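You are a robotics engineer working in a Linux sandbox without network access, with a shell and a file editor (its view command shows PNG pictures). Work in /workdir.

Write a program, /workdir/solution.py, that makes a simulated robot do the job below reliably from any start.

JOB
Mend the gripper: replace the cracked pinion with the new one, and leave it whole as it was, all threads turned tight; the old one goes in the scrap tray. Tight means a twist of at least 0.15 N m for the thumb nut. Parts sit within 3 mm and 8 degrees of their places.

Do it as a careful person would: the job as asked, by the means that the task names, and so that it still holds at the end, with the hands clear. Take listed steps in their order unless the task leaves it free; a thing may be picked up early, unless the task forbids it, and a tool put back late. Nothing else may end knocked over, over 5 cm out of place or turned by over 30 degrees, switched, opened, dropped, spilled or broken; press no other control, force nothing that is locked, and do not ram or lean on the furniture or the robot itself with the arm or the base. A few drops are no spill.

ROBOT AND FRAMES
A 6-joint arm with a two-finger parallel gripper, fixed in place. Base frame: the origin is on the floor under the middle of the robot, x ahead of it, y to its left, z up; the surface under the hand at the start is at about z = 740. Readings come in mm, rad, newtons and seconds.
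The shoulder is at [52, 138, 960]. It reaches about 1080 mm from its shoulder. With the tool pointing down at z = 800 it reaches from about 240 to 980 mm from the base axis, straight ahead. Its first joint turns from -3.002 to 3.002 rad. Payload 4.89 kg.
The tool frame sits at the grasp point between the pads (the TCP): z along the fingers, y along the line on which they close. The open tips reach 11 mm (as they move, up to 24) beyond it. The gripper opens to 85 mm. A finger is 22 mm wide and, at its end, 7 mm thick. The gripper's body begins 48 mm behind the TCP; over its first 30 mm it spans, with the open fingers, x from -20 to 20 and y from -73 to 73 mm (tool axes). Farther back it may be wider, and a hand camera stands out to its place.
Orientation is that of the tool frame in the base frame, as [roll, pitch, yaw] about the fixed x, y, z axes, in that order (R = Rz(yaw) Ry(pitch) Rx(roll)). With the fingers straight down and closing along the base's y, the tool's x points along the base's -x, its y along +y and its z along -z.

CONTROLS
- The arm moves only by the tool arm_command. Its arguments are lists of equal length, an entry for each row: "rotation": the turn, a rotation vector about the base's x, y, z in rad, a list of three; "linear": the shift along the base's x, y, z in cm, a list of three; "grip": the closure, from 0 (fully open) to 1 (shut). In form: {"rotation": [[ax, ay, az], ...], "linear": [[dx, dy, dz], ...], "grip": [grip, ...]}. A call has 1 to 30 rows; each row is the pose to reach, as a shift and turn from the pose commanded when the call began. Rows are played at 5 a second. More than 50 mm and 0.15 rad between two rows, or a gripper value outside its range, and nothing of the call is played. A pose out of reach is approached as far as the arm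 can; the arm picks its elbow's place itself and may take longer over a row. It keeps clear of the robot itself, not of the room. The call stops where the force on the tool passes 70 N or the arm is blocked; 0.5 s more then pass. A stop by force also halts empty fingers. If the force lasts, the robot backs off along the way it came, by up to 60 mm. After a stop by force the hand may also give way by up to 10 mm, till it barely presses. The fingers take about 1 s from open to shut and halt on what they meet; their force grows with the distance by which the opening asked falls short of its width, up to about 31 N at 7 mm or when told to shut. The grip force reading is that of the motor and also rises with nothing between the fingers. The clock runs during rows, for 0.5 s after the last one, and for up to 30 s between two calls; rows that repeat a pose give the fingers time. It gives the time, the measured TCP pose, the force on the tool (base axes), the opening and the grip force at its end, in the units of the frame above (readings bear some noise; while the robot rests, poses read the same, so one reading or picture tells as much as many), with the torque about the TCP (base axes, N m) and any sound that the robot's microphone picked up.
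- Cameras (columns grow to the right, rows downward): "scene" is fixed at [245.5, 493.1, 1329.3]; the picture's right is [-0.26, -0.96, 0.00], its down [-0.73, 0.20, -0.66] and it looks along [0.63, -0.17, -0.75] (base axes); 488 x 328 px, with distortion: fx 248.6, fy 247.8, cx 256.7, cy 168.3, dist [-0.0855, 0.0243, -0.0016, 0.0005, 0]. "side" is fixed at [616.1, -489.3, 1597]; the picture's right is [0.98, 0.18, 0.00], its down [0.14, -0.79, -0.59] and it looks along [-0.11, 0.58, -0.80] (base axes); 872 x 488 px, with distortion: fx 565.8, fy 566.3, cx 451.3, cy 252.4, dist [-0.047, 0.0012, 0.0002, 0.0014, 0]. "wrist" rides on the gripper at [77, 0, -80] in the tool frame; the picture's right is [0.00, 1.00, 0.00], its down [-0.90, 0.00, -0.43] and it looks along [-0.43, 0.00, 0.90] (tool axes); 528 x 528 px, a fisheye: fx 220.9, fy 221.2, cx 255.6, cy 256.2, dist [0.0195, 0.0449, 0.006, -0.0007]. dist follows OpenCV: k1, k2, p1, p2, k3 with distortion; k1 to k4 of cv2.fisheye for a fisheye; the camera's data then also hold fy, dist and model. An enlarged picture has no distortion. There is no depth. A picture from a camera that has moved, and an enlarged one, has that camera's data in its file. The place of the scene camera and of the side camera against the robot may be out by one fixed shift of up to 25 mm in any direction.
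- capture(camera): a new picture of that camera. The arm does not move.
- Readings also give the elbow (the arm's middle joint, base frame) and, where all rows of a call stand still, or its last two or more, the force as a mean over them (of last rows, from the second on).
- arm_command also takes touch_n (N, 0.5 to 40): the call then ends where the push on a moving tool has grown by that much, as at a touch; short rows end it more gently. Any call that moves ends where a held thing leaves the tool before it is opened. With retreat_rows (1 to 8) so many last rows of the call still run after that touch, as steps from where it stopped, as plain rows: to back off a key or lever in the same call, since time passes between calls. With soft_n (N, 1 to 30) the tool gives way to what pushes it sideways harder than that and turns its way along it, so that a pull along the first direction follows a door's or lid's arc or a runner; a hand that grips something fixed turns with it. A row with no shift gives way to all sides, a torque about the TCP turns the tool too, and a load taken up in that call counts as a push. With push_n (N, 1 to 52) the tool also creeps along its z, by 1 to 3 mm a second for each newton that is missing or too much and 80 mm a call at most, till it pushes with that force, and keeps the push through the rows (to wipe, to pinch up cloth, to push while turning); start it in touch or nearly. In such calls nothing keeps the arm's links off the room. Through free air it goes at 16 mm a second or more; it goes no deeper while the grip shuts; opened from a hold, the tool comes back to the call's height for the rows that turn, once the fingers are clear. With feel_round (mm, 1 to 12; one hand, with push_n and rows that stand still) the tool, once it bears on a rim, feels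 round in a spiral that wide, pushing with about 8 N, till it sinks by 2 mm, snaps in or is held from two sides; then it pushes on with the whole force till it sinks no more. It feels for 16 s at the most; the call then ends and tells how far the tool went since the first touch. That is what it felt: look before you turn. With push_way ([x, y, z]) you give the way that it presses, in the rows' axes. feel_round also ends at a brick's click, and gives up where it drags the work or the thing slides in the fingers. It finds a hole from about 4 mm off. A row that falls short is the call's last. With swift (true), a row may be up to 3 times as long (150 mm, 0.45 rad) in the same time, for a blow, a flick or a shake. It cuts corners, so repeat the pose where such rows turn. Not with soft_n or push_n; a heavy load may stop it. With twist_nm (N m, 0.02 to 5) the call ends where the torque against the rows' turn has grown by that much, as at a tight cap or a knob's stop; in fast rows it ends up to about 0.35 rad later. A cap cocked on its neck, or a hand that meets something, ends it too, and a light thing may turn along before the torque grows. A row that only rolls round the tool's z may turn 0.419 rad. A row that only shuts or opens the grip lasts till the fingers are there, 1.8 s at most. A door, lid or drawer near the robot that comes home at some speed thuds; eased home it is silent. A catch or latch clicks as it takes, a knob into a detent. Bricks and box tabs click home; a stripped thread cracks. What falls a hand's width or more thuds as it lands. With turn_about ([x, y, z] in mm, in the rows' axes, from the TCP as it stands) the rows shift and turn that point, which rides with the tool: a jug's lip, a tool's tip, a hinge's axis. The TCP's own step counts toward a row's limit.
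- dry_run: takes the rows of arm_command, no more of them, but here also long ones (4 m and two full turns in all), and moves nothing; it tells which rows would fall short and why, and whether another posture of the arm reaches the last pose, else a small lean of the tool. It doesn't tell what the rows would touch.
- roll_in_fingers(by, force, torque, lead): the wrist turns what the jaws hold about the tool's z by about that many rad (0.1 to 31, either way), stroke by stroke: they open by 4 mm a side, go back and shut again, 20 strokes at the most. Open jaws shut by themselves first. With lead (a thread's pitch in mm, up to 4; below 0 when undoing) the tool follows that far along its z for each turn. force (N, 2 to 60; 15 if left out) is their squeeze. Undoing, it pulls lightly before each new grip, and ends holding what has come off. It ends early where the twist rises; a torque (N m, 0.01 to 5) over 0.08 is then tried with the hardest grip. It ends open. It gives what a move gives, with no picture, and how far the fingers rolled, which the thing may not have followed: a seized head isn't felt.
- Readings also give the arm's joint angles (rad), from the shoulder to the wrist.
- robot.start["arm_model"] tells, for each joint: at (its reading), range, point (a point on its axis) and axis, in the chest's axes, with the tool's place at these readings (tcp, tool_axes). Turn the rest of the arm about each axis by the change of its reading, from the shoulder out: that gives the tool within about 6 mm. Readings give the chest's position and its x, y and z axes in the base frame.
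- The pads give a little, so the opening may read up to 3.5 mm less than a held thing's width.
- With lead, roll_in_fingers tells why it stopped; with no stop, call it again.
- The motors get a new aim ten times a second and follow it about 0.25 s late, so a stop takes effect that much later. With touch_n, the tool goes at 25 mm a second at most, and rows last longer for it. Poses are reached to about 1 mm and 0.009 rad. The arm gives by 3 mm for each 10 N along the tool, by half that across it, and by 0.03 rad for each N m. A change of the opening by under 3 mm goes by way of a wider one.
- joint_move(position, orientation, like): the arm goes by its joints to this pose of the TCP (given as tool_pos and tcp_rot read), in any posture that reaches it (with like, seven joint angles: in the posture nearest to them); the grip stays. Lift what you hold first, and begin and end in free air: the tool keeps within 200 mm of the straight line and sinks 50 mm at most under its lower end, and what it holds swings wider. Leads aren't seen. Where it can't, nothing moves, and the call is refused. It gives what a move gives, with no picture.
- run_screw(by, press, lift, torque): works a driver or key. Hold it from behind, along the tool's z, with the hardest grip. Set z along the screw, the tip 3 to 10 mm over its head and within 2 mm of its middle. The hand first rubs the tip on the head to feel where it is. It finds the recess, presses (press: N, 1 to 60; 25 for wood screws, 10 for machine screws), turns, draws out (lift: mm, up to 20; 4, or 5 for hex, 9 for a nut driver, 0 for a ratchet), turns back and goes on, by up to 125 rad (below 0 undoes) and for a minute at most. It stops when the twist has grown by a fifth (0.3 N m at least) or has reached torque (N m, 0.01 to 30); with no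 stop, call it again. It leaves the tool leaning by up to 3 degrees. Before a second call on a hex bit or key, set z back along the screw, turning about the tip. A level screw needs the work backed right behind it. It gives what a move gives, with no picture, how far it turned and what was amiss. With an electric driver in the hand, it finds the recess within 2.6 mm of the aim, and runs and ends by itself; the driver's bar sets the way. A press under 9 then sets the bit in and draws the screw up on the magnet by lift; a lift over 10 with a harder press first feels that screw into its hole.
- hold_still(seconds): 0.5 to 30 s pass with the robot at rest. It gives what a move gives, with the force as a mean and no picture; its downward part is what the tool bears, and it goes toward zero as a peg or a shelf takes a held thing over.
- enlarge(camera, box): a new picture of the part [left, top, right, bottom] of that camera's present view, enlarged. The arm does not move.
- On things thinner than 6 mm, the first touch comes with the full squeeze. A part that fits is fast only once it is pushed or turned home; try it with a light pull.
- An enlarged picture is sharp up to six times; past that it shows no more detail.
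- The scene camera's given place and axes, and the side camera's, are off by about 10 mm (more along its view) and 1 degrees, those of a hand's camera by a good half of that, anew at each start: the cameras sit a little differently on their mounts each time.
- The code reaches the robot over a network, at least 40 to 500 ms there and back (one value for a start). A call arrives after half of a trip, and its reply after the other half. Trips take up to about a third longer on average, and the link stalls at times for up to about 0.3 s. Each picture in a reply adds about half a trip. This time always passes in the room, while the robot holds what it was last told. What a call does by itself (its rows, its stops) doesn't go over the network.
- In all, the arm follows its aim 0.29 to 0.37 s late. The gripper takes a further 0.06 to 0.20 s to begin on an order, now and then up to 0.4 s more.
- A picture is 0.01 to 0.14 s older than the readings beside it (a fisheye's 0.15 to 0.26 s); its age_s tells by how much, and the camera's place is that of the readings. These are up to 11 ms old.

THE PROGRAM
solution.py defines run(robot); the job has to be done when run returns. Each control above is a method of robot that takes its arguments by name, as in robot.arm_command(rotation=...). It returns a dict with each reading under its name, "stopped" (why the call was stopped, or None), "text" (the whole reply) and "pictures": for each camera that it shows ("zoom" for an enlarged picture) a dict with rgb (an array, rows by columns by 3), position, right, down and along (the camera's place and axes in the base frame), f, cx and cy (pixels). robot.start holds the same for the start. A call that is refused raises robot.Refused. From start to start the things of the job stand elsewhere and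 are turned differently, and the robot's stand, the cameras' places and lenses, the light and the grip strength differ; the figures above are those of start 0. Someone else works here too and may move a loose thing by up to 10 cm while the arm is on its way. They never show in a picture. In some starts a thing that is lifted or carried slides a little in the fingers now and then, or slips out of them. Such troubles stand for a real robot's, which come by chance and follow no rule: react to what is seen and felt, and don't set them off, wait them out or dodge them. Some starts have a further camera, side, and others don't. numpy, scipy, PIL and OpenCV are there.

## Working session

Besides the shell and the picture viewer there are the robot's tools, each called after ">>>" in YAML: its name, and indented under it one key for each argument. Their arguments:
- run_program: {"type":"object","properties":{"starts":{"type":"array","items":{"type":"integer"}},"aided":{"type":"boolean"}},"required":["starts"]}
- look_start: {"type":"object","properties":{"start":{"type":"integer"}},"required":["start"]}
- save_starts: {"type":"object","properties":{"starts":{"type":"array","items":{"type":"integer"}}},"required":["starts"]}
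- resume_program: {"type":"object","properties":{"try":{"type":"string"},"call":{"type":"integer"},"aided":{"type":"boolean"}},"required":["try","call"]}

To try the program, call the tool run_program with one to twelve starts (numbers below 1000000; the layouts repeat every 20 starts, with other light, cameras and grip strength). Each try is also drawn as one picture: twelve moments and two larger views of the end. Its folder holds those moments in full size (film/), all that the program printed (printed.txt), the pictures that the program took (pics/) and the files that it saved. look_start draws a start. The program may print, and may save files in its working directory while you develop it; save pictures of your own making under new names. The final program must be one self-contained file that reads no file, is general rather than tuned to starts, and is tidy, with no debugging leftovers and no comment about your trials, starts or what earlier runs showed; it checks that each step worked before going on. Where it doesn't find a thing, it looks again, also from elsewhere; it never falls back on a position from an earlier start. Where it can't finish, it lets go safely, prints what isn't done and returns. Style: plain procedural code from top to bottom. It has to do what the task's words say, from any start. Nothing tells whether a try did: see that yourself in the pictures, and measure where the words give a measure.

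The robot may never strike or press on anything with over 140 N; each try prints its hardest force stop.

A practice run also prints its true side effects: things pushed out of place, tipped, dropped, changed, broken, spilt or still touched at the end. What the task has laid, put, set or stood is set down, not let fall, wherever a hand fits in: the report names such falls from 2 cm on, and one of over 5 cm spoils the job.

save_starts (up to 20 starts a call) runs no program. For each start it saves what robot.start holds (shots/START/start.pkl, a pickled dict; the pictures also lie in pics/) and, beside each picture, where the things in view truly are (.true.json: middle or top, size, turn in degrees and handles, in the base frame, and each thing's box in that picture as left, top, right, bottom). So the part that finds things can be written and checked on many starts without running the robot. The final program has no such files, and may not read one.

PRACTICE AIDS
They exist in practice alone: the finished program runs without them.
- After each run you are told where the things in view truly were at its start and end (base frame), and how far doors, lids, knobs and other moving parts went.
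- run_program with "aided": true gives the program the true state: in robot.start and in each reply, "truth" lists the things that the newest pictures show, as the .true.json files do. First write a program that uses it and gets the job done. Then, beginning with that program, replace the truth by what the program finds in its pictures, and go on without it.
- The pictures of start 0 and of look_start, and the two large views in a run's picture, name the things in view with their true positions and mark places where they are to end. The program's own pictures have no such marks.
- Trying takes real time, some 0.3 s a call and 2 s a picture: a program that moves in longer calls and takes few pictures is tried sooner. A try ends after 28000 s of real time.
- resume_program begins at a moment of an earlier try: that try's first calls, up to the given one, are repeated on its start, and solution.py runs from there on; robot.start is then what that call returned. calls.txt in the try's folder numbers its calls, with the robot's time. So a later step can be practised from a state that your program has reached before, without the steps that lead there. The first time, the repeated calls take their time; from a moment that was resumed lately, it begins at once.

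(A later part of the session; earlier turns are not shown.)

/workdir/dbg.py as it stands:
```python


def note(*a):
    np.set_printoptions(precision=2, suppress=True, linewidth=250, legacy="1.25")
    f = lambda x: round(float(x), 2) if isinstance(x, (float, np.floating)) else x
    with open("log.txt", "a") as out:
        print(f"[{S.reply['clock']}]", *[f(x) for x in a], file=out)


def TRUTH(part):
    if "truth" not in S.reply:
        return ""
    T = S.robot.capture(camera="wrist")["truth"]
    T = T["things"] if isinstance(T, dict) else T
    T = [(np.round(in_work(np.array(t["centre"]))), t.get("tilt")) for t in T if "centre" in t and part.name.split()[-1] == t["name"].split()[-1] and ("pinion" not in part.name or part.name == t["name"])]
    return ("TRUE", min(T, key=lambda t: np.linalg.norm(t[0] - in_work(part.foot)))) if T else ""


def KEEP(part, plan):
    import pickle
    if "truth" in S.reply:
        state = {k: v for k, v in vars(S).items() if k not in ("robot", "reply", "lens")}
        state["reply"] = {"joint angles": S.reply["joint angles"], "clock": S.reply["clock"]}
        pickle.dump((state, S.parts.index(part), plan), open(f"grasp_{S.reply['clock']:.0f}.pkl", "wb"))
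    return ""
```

```bash
cd /workdir; for k in 14 16; do echo == $k; grep "slide.*nut\|nut foot\|roll\|stop.*torque\|UPSET\|marks\|slide new" runs/023_start$k/log.txt | sed -E 's/(\.[0-9][0-9])[0-9]*/\1/g; s/; the commanded pose is now the measured one//' | cut -c1-170; done; for k in 20 21 28; do echo == $k;  grep "slide.*nut\|nut foot\|roll\|stop.*torque" runs/022_start$k/log.txt | sed -E 's/; the commanded pose is now the measured one//'| cut -c1-170; done
```

```text
== 14
[1090.8] UPSET -57 -0.85 20.9 [-0.5, 1.1, -0.1]
[1108.5] UPSET 57 0.06 21.1 [1.2, 0.1, 2.5]
[1114.8] marks [[-0.18], [-0.08], [-1.31], [0.46]]
[1134.7] marks [[-0.51], [-0.54], [0.29], [-0.00]]
[1165.7] slide new pinion True [-0.64 -0.1  89.74] [1.3, -0.6, 0.7]
[1178.7] slide new pinion True [ 0.54  0.46 43.1 ] [3.2, -1.2, 0.9]
[1304.0] slide near thumb nut True [  0.08 -52.15  94.1 ] [-1.0, 0.9, 0.6]
[1386.1] stop stopped in row 10: the torque grew by the amount asked [ -0.11 -51.97 114.86] 25.9
[1391.7] nut foot [ -0.08 -51.97  87.81]
[1402.1] roll 0.25 2.01 None
[1414.3] roll 0.21 0.02 the twist at the wrist rose to the torque asked for
[1450.7] slide far thumb nut True [  0.02  52.51 100.37] [-0.8, 0.2, -0.5]
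[1459.3] slide far thumb nut True [-0.1  52.33 93.67] [0.2, 1.1, 0.3]
[1543.1] stop stopped in row 10: the torque grew by the amount asked [  0.72  51.83 115.76] 26.1
[1548.0] nut foot [ 0.03 51.73 87.91]
[1561.0] roll 0.25 0.16 the twist at the wrist rose to the torque asked for
[1566.3] marks [[-0.29], [-0.20], [0.37], [0.28]]
== 16
[1338.2] UPSET -57 5.46 20.8 [0.5, 0.1, 0.3]
[1357.6] UPSET 57 2.05 21.0 [0.0, 0.7, -0.4]
[1364.6] marks [[-0.14], [-0.07], [5.13], [1.92]]
[1395.8] marks [[-0.21], [-0.25], [-0.22], [-0.41]]
[1443.0] slide new pinion True [ 0.71  1.18 43.24] [3.9, 0.7, -0.8]
[1586.4] slide near thumb nut True [ -0.17 -52.33  94.24] [0.0, 0.5, 0.6]
[1682.4] stop stopped in row 10: the torque grew by the amount asked [  0.08 -52.03 114.67] 26.3
[1688.4] nut foot [ -0.15 -52.28  88.1 ]
[1702.9] roll 0.25 0.02 the twist at the wrist rose to the torque asked for
[1742.4] slide far thumb nut True [-0.28 52.11 93.6 ] [0.7, -0.2, -0.8]
[1836.7] stop stopped in row 10: the torque grew by the amount asked [ -0.02  52.06 115.07] 26.2
[1842.9] nut foot [-0.26 52.   87.81]
[1857.0] roll 0.25 0.14 the twist at the wrist rose to the torque asked for
[1863.0] marks [[-0.01], [0.04], [-0.05], [-0.14]]
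== 20
[650.0] slide near thumb nut True [  0.27 -52.06  94.08] [0.8, 0.3, 0.9]
[738.6] stop stopped in row 10: the torque grew by the amount asked [ -0.57 -51.84 116.13] 26.1
[744.2] nut foot [  0.05 -52.14  88.27]
[757.5] roll 0.25 0.12 the twist at the wrist rose to the torque asked for
[791.0] slide far thumb nut True [-0.19 52.26 93.86] [0.4, -0.1, 0.6]
[880.1] stop stopped in row 10: the torque grew by the amount asked [ -0.13  52.03 113.73] 25.7
[886.1] nut foot [-0.09 52.43 87.48]
[899.3] roll 0.25 0.0 the twist at the wrist rose to the torque asked for
== 21
[648.4] slide near thumb nut True [  0.23 -52.06  94.56] [1.4, 0.4, -0.2]
[737.9] stop stopped in row 10: the torque grew by the amount asked [ -0.15 -52.1  114.48] 26.0
[743.5] nut foot [  0.18 -52.38  88.18]
[760.3] roll 0.25 0.82 the twist at the wrist rose to the torque asked for
[791.6] slide far thumb nut True [ 0.05 51.94 93.99] [0.4, 0.5, 1.3]
[880.2] stop stopped in row 10: the torque grew by the amount asked [  0.08  51.84 114.78] 25.9
[885.7] nut foot [ 0.03 51.98 87.91]
[896.7] roll 0.25 2.01 None
[909.4] roll 0.21 0.0 the twist at the wrist rose to the torque asked for
== 28
[597.3] slide near thumb nut True [ -0.07 -52.39  94.46] [0.3, 0.0, 0.3]
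[682.9] stop stopped in row 10: the torque grew by the amount asked [ -0.9  -51.74 114.72] 25.8
[688.5] nut foot [ -0.17 -52.12  88.01]
[706.7] roll 0.25 0.99 the twist at the wrist rose to the torque asked for
[734.9] slide far thumb nut True [-0.51 51.99 93.97] [0.4, 0.7, 0.6]
[817.3] stop stopped in row 10: the torque grew by the amount asked [ -0.46  52.27 115.02] 25.7
[823.0] nut foot [-0.51 51.62 88.02]
[843.8] roll 0.25 2.01 None
[856.3] roll 0.21 0.0 the twist at the wrist rose to the torque asked for
```

```bash
cd /workdir; ls; wc -l main.py; cat mk.sh
```

```text
cal0.py
cal1.py
cal2.py
dbg.py
ed.py
edges.py
edit1.py
edit2.py
edit3.py
edit4.py
exp_big.py
exp_drop.py
exp_hand.py
exp_head.py
exp_inject.py
exp_loop.py
geo.py
handpic.py
lib0.py
main.py
main_015.py
main_019.py
main_020.py
main_021.py
main_022.py
map0.py
mk.sh
mont.py
off.py
p1.py
pics
runs
shots
show.sh
solution.py
start0
starts.txt
t.py
t2.py
1214 main.py
#!/bin/bash
cd /workdir
if [ "$1" = final ]; then grep -v '^\s*note(' main.py > solution.py; else cat main.py dbg.py $1 > solution.py; fi
python -c "import solution" && wc -l solution.py
```

```bash
cd /workdir; sed -n 1,420p main.py
```

```text
"""Replace the cracked pinion of a rack-and-pinion gripper.

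Lengths are in mm and angles in rad. The "work frame" has its origin on the table under the
pinion's shaft, x along the racks and y along the bearing bridge, away from the robot.
A part's "foot" is the middle of its underside.
"""
import itertools
from types import SimpleNamespace

import cv2
import numpy as np
from scipy.ndimage import map_coordinates
from scipy.optimize import least_squares, minimize
from scipy.spatial.transform import Rotation

TABLE_GUESS = 740.0
TIP = 24.0                      # how far the nearly shut finger tips reach beyond the TCP
WRIST = 242.0                   # how far the wrist's middle lies behind the TCP
TRAVEL, OVER = 165.0, 320.0     # the TCP's heights over the table that clear the gripper, and the leaflet
LOW = 36.0                      # the height at which a carried part clears loose things and the tray's rim
FAR = 90.0                      # the leaflet stands beyond this y
THREAD_LEAD, THREAD_LENGTH = 1.0, 6.0
DOWN = Rotation.from_matrix(np.diag([-1.0, 1.0, -1.0]))
UP = np.array([0.0, 0.0, 1.0])

# The red marks in the work frame: two on the housing, then the two on the jaws.
MARKS = np.array([[-63.0, -34.35, 55.0], [63.0, 34.35, 55.0], [-63.0, -26.2, 55.0], [63.0, 26.2, 55.0]])

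# What stays of the gripper, as boxes in the work frame: x, y, half length, half width, top.
BOXES = [(0, 0, 59, 59, 8), (0, 0, 94.5, 37.5, 55), (0, 0, 10, 62, 55), (0, 0, 5, 5, 92),
         (0, -52, 7, 7, 82), (0, 52, 7, 7, 82), (0, -52, 3, 3, 102), (0, 52, 3, 3, 102),
         (-62, 0, 13, 13, 108), (62, 0, 13, 13, 108)]

S = SimpleNamespace()           # the robot, its last reply, its commanded pose and what has been measured


class Trouble(Exception):
    """A step has failed."""


class Slipped(Trouble):
    """The part is no longer in the fingers."""


class Lost(Trouble):
    """The part cannot be found or got at."""


def unit(angle):
    return np.array([np.cos(angle), np.sin(angle), 0.0])


def wrap(angle, period=2 * np.pi):
    return (angle + period / 2) % period - period / 2


def work(x, y, z):
    """A point of the work frame, in the base frame."""
    return S.origin + x * unit(S.heading) + y * unit(S.heading + np.pi / 2) + z * UP


def in_work(points):
    """Points of the base frame, in the work frame."""
    return (points - S.origin) @ Rotation.from_rotvec(S.heading * UP).as_matrix()


# ---------------------------------------------------------------- the parts

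def ring(radius, z, count=40, x=0.0):
    """Edge samples round a circle: rows of a point and the edge's direction there."""
    turn = (np.arange(count) + 0.5) * 2 * np.pi / count
    cos, sin, zero = np.cos(turn), np.sin(turn), np.zeros(count)
    return np.c_[x + radius * cos, radius * sin, zero + z, -sin, cos, zero]


def lines(a, b, count, copies):
    """Edge samples along a line and its mirror image, repeated evenly round the z axis."""
    a, b = np.array(a, float), np.array(b, float)
    line = np.c_[np.linspace(a, b, count), np.tile((b - a) / np.linalg.norm(b - a), (count, 1))]
    both = np.r_[line, line * [1, -1, 1, 1, -1, 1]].reshape(-1, 3)
    return np.concatenate([Rotation.from_rotvec(2 * np.pi * k / copies * UP).apply(both).reshape(-1, 6)
                           for k in range(copies)])


# width: between the fingers; radius, length: its half extents; grip, tip: the heights over the foot of what
# the pads bear on and of the finger tips; post: the height of the shaft or stud that it goes over;
# approach: the hand's yaw at the seat, in the work frame; hold: its yaw in the hand; period: the turn after
# which it looks the same, 0 if it is round; steps: its cylinders as radius, bottom and top;
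# rests: the tilts at which it may lie after a fall.
NUT = dict(width=26, radius=13, length=13, height=15.3, grip=10.6, tip=3.0, post=102, approach=np.pi / 2, hold=0, period=0,
           bore=3.37, steps=[(7, 0, 6), (13, 6, 15.3)], rests=np.radians([0, 40, 90, 180]),
           edges=np.r_[ring(3.37, 15.3), ring(12.4, 15.3, 60), ring(13, 14.7)])
BRIDGE = dict(width=36, radius=18, length=66, height=20, grip=3, tip=1.2, post=102, approach=np.pi / 2, hold=0, period=np.pi,
              steps=[(18, 0, 6)], rests=[0],
              edges=np.r_[ring(3.5, 6, 24, 52), ring(3.5, 6, 24, -52), ring(16, 19.4, 24),
                          lines((22, 18, 6), (50, 18, 6), 10, 2), lines((66, 1, 6), (66, 4, 6), 4, 2)])
BEARING = dict(width=22, radius=11, length=11, height=9, grip=4.5, tip=1.5, post=92, approach=np.pi / 4, hold=0, period=0,
               bore=4.55, steps=[(11, 0, 9)], rests=np.radians([0, 40, 90]),
               edges=np.r_[ring(4.55, 9, 24), ring(6.4, 9), ring(8.8, 9, 60), ring(11, 8.3)])
BUSH = dict(width=17, radius=8.5, length=8.5, height=12, grip=6, tip=2.0, post=92, approach=np.pi / 4, hold=0, period=0,
            bore=4.6, steps=[(8.5, 0, 12)], rests=np.radians([0, 90]),
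            edges=np.r_[ring(4.6, 12), ring(7.8, 12), ring(8.5, 11.3)])
PINION = dict(width=22, radius=21, length=21, height=24, grip=17, tip=13.0, post=92, approach=np.pi / 4, hold=np.pi / 4,
              period=np.pi / 2, steps=[(21, 0, 10), (11, 10, 24)], rests=[0],
              edges=np.r_[lines((4.6, 0.4, 24), (4.6, 4, 24), 8, 4), ring(11, 23.4), ring(11, 10, 24), ring(14, 10, 24),
                          lines((15, 2.35, 10), (17.5, 2.05, 10), 2, 12), lines((18.5, 1.8, 10), (20.4, 1.1, 10), 2, 12)])


def new_part(name, kind, y, z, warm):
    """A part whose seat is at (0, y, z) in the work frame; warm tells brass and brown from grey and black.

    foot, yaw and tilt tell where it lies, how the hand is to take it, and how far its top leans toward
    that hand's camera; held is its pose in the fingers.
    """
    part = SimpleNamespace(name=name, seat=work(0, y, z), seated=True, lost=False, tilt=0.0, held=None,
                           bias=np.zeros(6), threaded=kind is NUT, warm=warm, **kind)
    part.foot, part.yaw = part.seat, S.heading + part.approach
    S.parts.append(part)
    return part


def grip_height(part, tilt):
    """How high the gripped stretch of the part has its middle when the part rests at that tilt."""
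    return max(radius * abs(np.sin(tilt)) + (part.grip - z) * np.cos(tilt) for radius, *ends in part.steps for z in ends)


def resting_edges(part, tilt):
    """The edges that show from above when the part rests with its top tilted toward -x."""
    if not tilt:
        return part.edges
    edges = np.concatenate([ring(part.bore, 0, 24), ring(part.bore, part.height, 24)] + [
        np.r_[ring(radius, low), ring(radius, high), lines((0, radius, low + 1), (0, radius, high - 1), int(high - low), 1)]
        for radius, low, high in part.steps])
    turn = Rotation.from_rotvec([0, -tilt, 0])
    rays = edges[:, None, :3] + np.arange(3, 30)[:, None] * turn.inv().apply(UP)
    off, z = np.hypot(rays[..., 0], rays[..., 1]), rays[..., 2]
    hidden = np.any([(part.bore - 0.2 < off) & (off < radius + 0.2) & (low - 0.01 < z) & (z < high + 0.01)
                     for radius, low, high in part.steps], (0, 2))
    return np.c_[turn.apply(edges[~hidden, :3] - part.grip * UP) + grip_height(part, tilt) * UP, turn.apply(edges[~hidden, 3:])]


def off_part(part, points, yaw=0.0):
    """How far points, counted from the part's foot, lie outside its outline."""
    along = np.clip(points @ unit(yaw), part.radius - part.length, part.length - part.radius)
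    return np.linalg.norm((points - along[..., None] * unit(yaw))[..., :2], axis=-1) - part.radius


# ---------------------------------------------------------------- keeping clear

def patch(x0, x1, y0, y1, z):
    """Points that cover a rectangle and its mirror image across the x axis."""
    x, y = np.meshgrid(*(np.linspace(a, b, int((b - a) / 5) + 2) for a, b in ((x0, x1), (y0, y1))))
    return np.c_[np.r_[x, x].ravel(), np.r_[y, -y].ravel(), np.full(2 * x.size, z)]


def hand_outline(opening):
    """Points on the fingers, their links, the camera and the wrist, in the tool frame."""
    pad = opening / 2
    return np.concatenate([patch(*slab) for slab in (
        (-11, 11, pad, pad + 7, TIP), (-11, 11, pad, pad + 13, 17), (-12, 12, pad, pad + 13, -3),
        (-14, 14, pad, pad + 31, -22), (-18, 18, 0, pad + 38, -45), (-20, 20, 0, 68, -72),
        (-55, 90, 0, 17, -82), (-38, 38, 0, 38, -100), (-55, 96, 0, 17, -115), (-38, 38, 0, 38, -180),
        (-55, 55, 0, 55, -WRIST))])


def gripper_height(points, margin):
    """How high the gripper stands under these points, or within margin of them."""
    x, y, _ = np.moveaxis(in_work(points), -1, 0)
    boxes = BOXES + [(0, in_work(part.seat)[1], part.radius, part.length, in_work(part.seat)[2] + part.height)
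                     for part in S.parts if part.seated]
    return np.max([top * ((np.abs(x - cx) < dx + margin) & (np.abs(y - cy) < dy + margin)) for cx, cy, dx, dy, top in boxes], 0)


def headroom(points, margin, plan=None):
    """How far the points stay above the table, the gripper and the things on a plan of the table.

    A thing counts as rising steeply from its outline, as the leaflet does; before the leaflet all are low.
    """
    ground = gripper_height(points, margin)
    if plan:
        cells = ((points - plan.places[0, 0]) / plan.scale)[:, 1::-1]
        inside = map_coordinates(plan.depth, cells.T, order=1, cval=-99) + margin
        ground = np.maximum(ground, np.minimum(12 + 2 * inside, np.where(in_work(points)[:, 1] > FAR, 270, 26)) * (inside > 0))
    return (points[:, 2] - S.origin[2] - ground).min()


def within_reach(pos, rot=DOWN):
    """The TCP place nearest to pos, and as high, that the arm easily reaches."""
    wrist = pos - rot.apply(WRIST * UP) - S.shoulder
    out = np.linalg.norm(wrist[:2])
    return pos + wrist * [1, 1, 0] * (np.clip(out, 270, 105 + np.sqrt(800 ** 2 - wrist[2] ** 2)) / out - 1)


# ---------------------------------------------------------------- moving

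def attitude(yaw, lean=(0, 0, 0)):
    """Fingers down and turned by yaw, then leant by a rotation vector. At yaw 0 the camera is on the -x side."""
    return Rotation.from_rotvec(lean) * Rotation.from_rotvec(yaw * UP) * DOWN


def tool_pose():
    return np.array(S.reply["tool_pos"], float), Rotation.from_euler("xyz", S.reply["tcp_rot"])


def neutral_yaw():
    """The yaw at which the wrist's last joint is in the middle of its range."""
    return S.reply["joint angles"][0]


def adopt_pose():
    """Take the measured pose as the commanded one."""
    S.pos, rot = tool_pose()
    axis = np.cross(-UP, rot.apply(UP))
    S.lean = axis * np.arctan2(np.linalg.norm(axis), -rot.apply(UP)[2]) / max(np.linalg.norm(axis), 1e-9)
    yaw = (Rotation.from_rotvec(-S.lean) * rot * DOWN.inv()).as_rotvec()[2]
    about = neutral_yaw() - S.reply["joint angles"][-1]
    S.yaw = about + wrap(yaw - about)


def play(rows, **options):
    """Run through rows of (place, yaw, lean). Returns why the arm stopped short, or None."""
    for first in range(0, len(rows), 30):
        batch, back = rows[first:first + 30], attitude(S.yaw, S.lean).inv()
        S.reply = S.robot.arm_command(
            rotation=[(attitude(*row[1:]) * back).as_rotvec().tolist() for row in batch],
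            linear=[((row[0] - S.pos) / 10).tolist() for row in batch], grip=[S.grip] * len(batch), **options)
        S.pos, S.yaw, S.lean = batch[-1]
        if S.reply["stopped"]:
            note("stop", S.reply["stopped"], in_work(tool_pose()[0]), S.reply["grip_width"]) if "as much as was asked" not in S.reply["stopped"] else 0
            adopt_pose()
        if S.holding and (S.reply["grip_width"] < S.held_width - 5 or "left the tool" in (S.reply["stopped"] or "")):
            raise Slipped(f"the {S.holding.name} slipped out of the fingers")
        if S.reply["stopped"]:
            return S.reply["stopped"]
    return None


def move(pos=None, yaw=None, lean=None, width=None, step=40.0, turn=0.14, rest=0, **options):
    """Go straight to a pose and an opening; what is left out stays. Returns why it stopped short, or None."""
    shift = np.zeros(3) if pos is None else pos - S.pos
    spin = 0.0 if yaw is None else yaw - S.yaw
    tilt = np.zeros(3) if lean is None else np.array(lean, float) - S.lean
    if width is not None:
        S.grip = float(np.clip(1 - width / 85.0, 0, 1))
    count = int(max(1, np.ceil(np.linalg.norm(shift) / step), np.ceil(np.hypot(spin, np.linalg.norm(tilt)) / turn)))
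    shares = np.r_[np.arange(1, count + 1) / count, np.ones(rest)]
    return play([(S.pos + s * shift, S.yaw + s * spin, S.lean + s * tilt) for s in shares], **options)


def go(*pose, **options):
    """A move through free air, which has to arrive."""
    for _ in range(2):
        why = move(*pose, **options)
        if not why:
            return
    raise Trouble(f"the arm was stopped on its way: {why}")


def settle(pos, yaw=None, lean=None):
    """Go to a pose and take out what the arm falls short of it."""
    yaw, lean = S.yaw if yaw is None else yaw, S.lean if lean is None else lean
    go(pos, yaw, lean)
    for _ in range(3):
        at, rot = tool_pose()
        if np.abs(at - pos).max() < 0.45 and (rot * attitude(yaw, lean).inv()).magnitude() < 0.007:
            return
        adopt_pose()
        S.pos, S.yaw, S.lean = 0.8 * S.pos + 0.2 * pos, 0.8 * S.yaw + 0.2 * yaw, 0.8 * S.lean + 0.2 * np.array(lean)
        go(pos, yaw, lean)


def travel(point, height=TRAVEL, yaw=None, width=None):
    """Bring the TCP so high over the point, or as near as the arm reaches; at the far side, over the leaflet."""
    yaw = S.yaw if yaw is None else yaw
    goal = np.r_[point[:2], S.origin[2] + height]
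    level = max(S.pos[2], goal[2])
    if max(in_work(S.pos)[1], in_work(goal)[1]) > FAR and np.linalg.norm((goal - S.pos)[:2]) > 20:
        level = max(level, S.origin[2] + OVER)
    if level > S.pos[2] + 3:
        go(within_reach(np.r_[S.pos[:2], level]))
    if level > goal[2] + 3:
        go(within_reach(np.r_[goal[:2], level]), yaw, (0, 0, 0))
    go(within_reach(goal), yaw, (0, 0, 0), width=width, rest=2)


def feel_down(depth, force=4.0):
    """Lower the hand by at most depth, on past mere rubs, till it bears on something. Returns whether it does."""
    goal, reached = S.pos - depth * UP, np.inf
    while move(goal, step=4, touch_n=force):
        note("touch", in_work(S.pos), S.reply["force"])
        if S.pos[2] > reached - 0.4:
            return True
        reached = S.pos[2]
    return False


# ---------------------------------------------------------------- pictures

def placed(picture):
    """The picture with the place that the wrist camera has now."""
    pos, rot = tool_pose()
    return dict(picture, tool=(pos, rot), position=pos + rot.apply(S.mount[0]), axes=rot.as_matrix() @ S.mount[1])


def project(view, points):
    local = (np.asarray(points, float) - view["position"]) @ view["axes"]
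    if view.get("model") == "fisheye":
        off = np.maximum(np.hypot(local[..., 0], local[..., 1]), 1e-9)
        angle = np.arctan2(off, local[..., 2])
        bent = angle * (1 + sum(k * angle ** (2 * i + 2) for i, k in enumerate(view["dist"])))
        flat = local[..., :2] * (bent / off)[..., None]
    else:
        flat = local[..., :2] / np.maximum(local[..., 2:], 1e-6)
    return flat * [view["f"], view.get("fy", view["f"])] + [view["cx"], view["cy"]]


def on_plane(view, pixels, z):
    """Where pixels of an enlarged picture lie on the level plane at height z."""
    flat = (np.asarray(pixels, float) - [view["cx"], view["cy"]]) / view["f"]
    rays = np.concatenate([flat, np.ones_like(flat[..., :1])], -1) @ view["axes"].T
    return view["position"] + rays * (z - view["position"][2]) / rays[..., 2:]


def capture():
    return placed(S.robot.capture(camera="wrist")["pictures"]["wrist"])


def enlarge(point, radius):
    """An enlarged wrist picture of what lies within radius of the point."""
    lens = placed(S.lens)
    u, v = project(lens, point)
    half = lens["f"] * np.arctan(radius / np.linalg.norm(point - lens["position"]))
    rows, columns = lens["rgb"].shape[:2]
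    box = [max(u - half, 0), max(v - half, 0), min(u + half, columns), min(v + half, rows)]
    return placed(S.robot.enlarge(camera="wrist", box=[int(round(b)) for b in box])["pictures"]["zoom"])


def camera_over(point, height, yaw, lean=(0, 0, 0)):
    """The TCP place that puts the camera so high over the point, along the tool's axis."""
    return point - attitude(yaw, lean).apply(S.mount[0] + height * UP)


def plan_view(view, centre, half, scale):
    """Redraw a picture as seen from above on the level plane through centre.

    Returns the colours, which cells the camera saw past the hand, and each cell's place.
    """
    ticks = np.arange(-half, half + scale / 2, scale)
    places = np.dstack([*np.meshgrid(ticks, ticks), np.zeros((len(ticks),) * 2)]) + centre
    pixels = project(view, places).astype(np.float32)
    colours = cv2.remap(view["rgb"], pixels[..., 0], pixels[..., 1], cv2.INTER_LINEAR).astype(np.float32)
    rows, columns = view["rgb"].shape[:2]
    local = (places - view["position"]) @ view["axes"]
    seen = (pixels > 0).all(-1) & (pixels[..., 0] < columns - 1) & (pixels[..., 1] < rows - 1)
    seen &= (local[..., 2] > 0.5 * np.linalg.norm(local, axis=-1)) & (local[..., 1] < 0.1 * local[..., 2])
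    return colours, seen, places


def depth_in(cells, scale):
    """How deep each cell lies within the marked ones; below 0 outside them."""
    inside, outside = (cv2.distanceTransform(mask.astype(np.uint8), cv2.DIST_L2, 5) for mask in (cells, ~cells))
    return scale * np.clip(inside - outside, -200, 200)


def table_map(view, centre, half=330, scale=2.0):
    """A plan view that tells which cells show bare table, and which show things other than the gripper."""
    colours, seen, places = plan_view(view, centre, half, scale)
    shade = np.log(cv2.GaussianBlur(colours, (0, 0), 0.8) + 6)
    tint = shade[..., ::2] - shade[..., 1:2]
    if S.table_tint is None:
        S.table_tint = np.median(tint[seen], 0)
    near = seen & (np.linalg.norm(tint - S.table_tint, axis=-1) < 0.18)
    usual = np.median(tint[near], 0) if near.any() else S.table_tint
    bare = seen & (np.linalg.norm(tint - usual, axis=-1) < 0.18)
    _, labels, stats, _ = cv2.connectedComponentsWithStats(bare.astype(np.uint8), connectivity=4)
    bare &= stats[labels, 4] * scale ** 2 > 3000
    rays = (view["position"] - places) / (view["position"][2] - centre[2])
    things = seen & ~bare
    for z in (7, 25, 40, 54, 68, 81, 91, 101, 107):
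        things &= gripper_height(places + z * rays, 4) < z
    return SimpleNamespace(eye=view["position"], seen=seen, places=places, bare=bare, things=things,
                           warmth=shade[..., 0] - shade[..., 2], depth=depth_in(things, scale), scale=scale)


def fit_edges(view, edges, frame, guess, spans):
    """Fit a part's edges to a picture.

    A pose is a shift and turns about x, y and z within frame (a place and a rotation). It is sought
    up to spans from guess. Returns the best pose and how well it fits, from about 0 to 1.
    """
    guess, spans = np.array(guess, float), np.array(spans, float)
    pixels_per_mm = view["f"] / np.linalg.norm(frame[0] + frame[1].apply(guess[:3]) - view["position"])
    camera = dict(view, position=frame[1].inv().apply(view["position"] - frame[0]),
                  axes=frame[1].inv().as_matrix() @ view["axes"])
    image = np.log(view["rgb"].astype(np.float32) + 20)

    def scorer(blur):
        sigma = max(blur * pixels_per_mm, 1.0)
        smooth = cv2.GaussianBlur(image, (0, 0), sigma)
        gx, gy = (cv2.Sobel(smooth, cv2.CV_32F, dx, 1 - dx) * sigma / 8 for dx in (1, 0))
        xx, yy, xy = (gx * gx).sum(2), (gy * gy).sum(2), (gx * gy).sum(2)
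        norm = (np.sqrt(xx + yy) + 0.06) * (np.sqrt(xx + yy) + 0.005)
        fields = (xx - yy) / norm, 2 * xy / norm

        def score(poses):
            turned = Rotation.from_euler("XYZ", poses[:, 3:]).as_matrix().transpose(0, 2, 1)
            points = edges[:, :3] @ turned + poses[:, None, :3]
            at = project(camera, points)
            du, dv = np.moveaxis(project(camera, points + 0.1 * edges[:, 3:] @ turned) - at, -1, 0)
            a, b = (map_coordinates(field, [at[..., 1], at[..., 0]], order=1) for field in fields)
            return ((a * (dv * dv - du * du) - b * 2 * du * dv) / (du * du + dv * dv)).mean(1)
        return score

    free = spans > 0
    size = np.abs(edges[:, :2]).max()
    steps = np.r_[[0.7] * 3, [min(0.12, 1.5 / size)] * 2, 0.7 / size]
    ticks = [np.linspace(-s, s, 2 * int(s / d) + 1) if s >= d else [0.0] for s, d in zip(spans, steps)]
    grid = guess + np.array(list(itertools.product(*ticks)))
    rough, sharp = scorer(0.4), scorer(0.13)
    values = np.concatenate([rough(chunk) for chunk in np.array_split(grid, len(grid) // 2000 + 1)])
```

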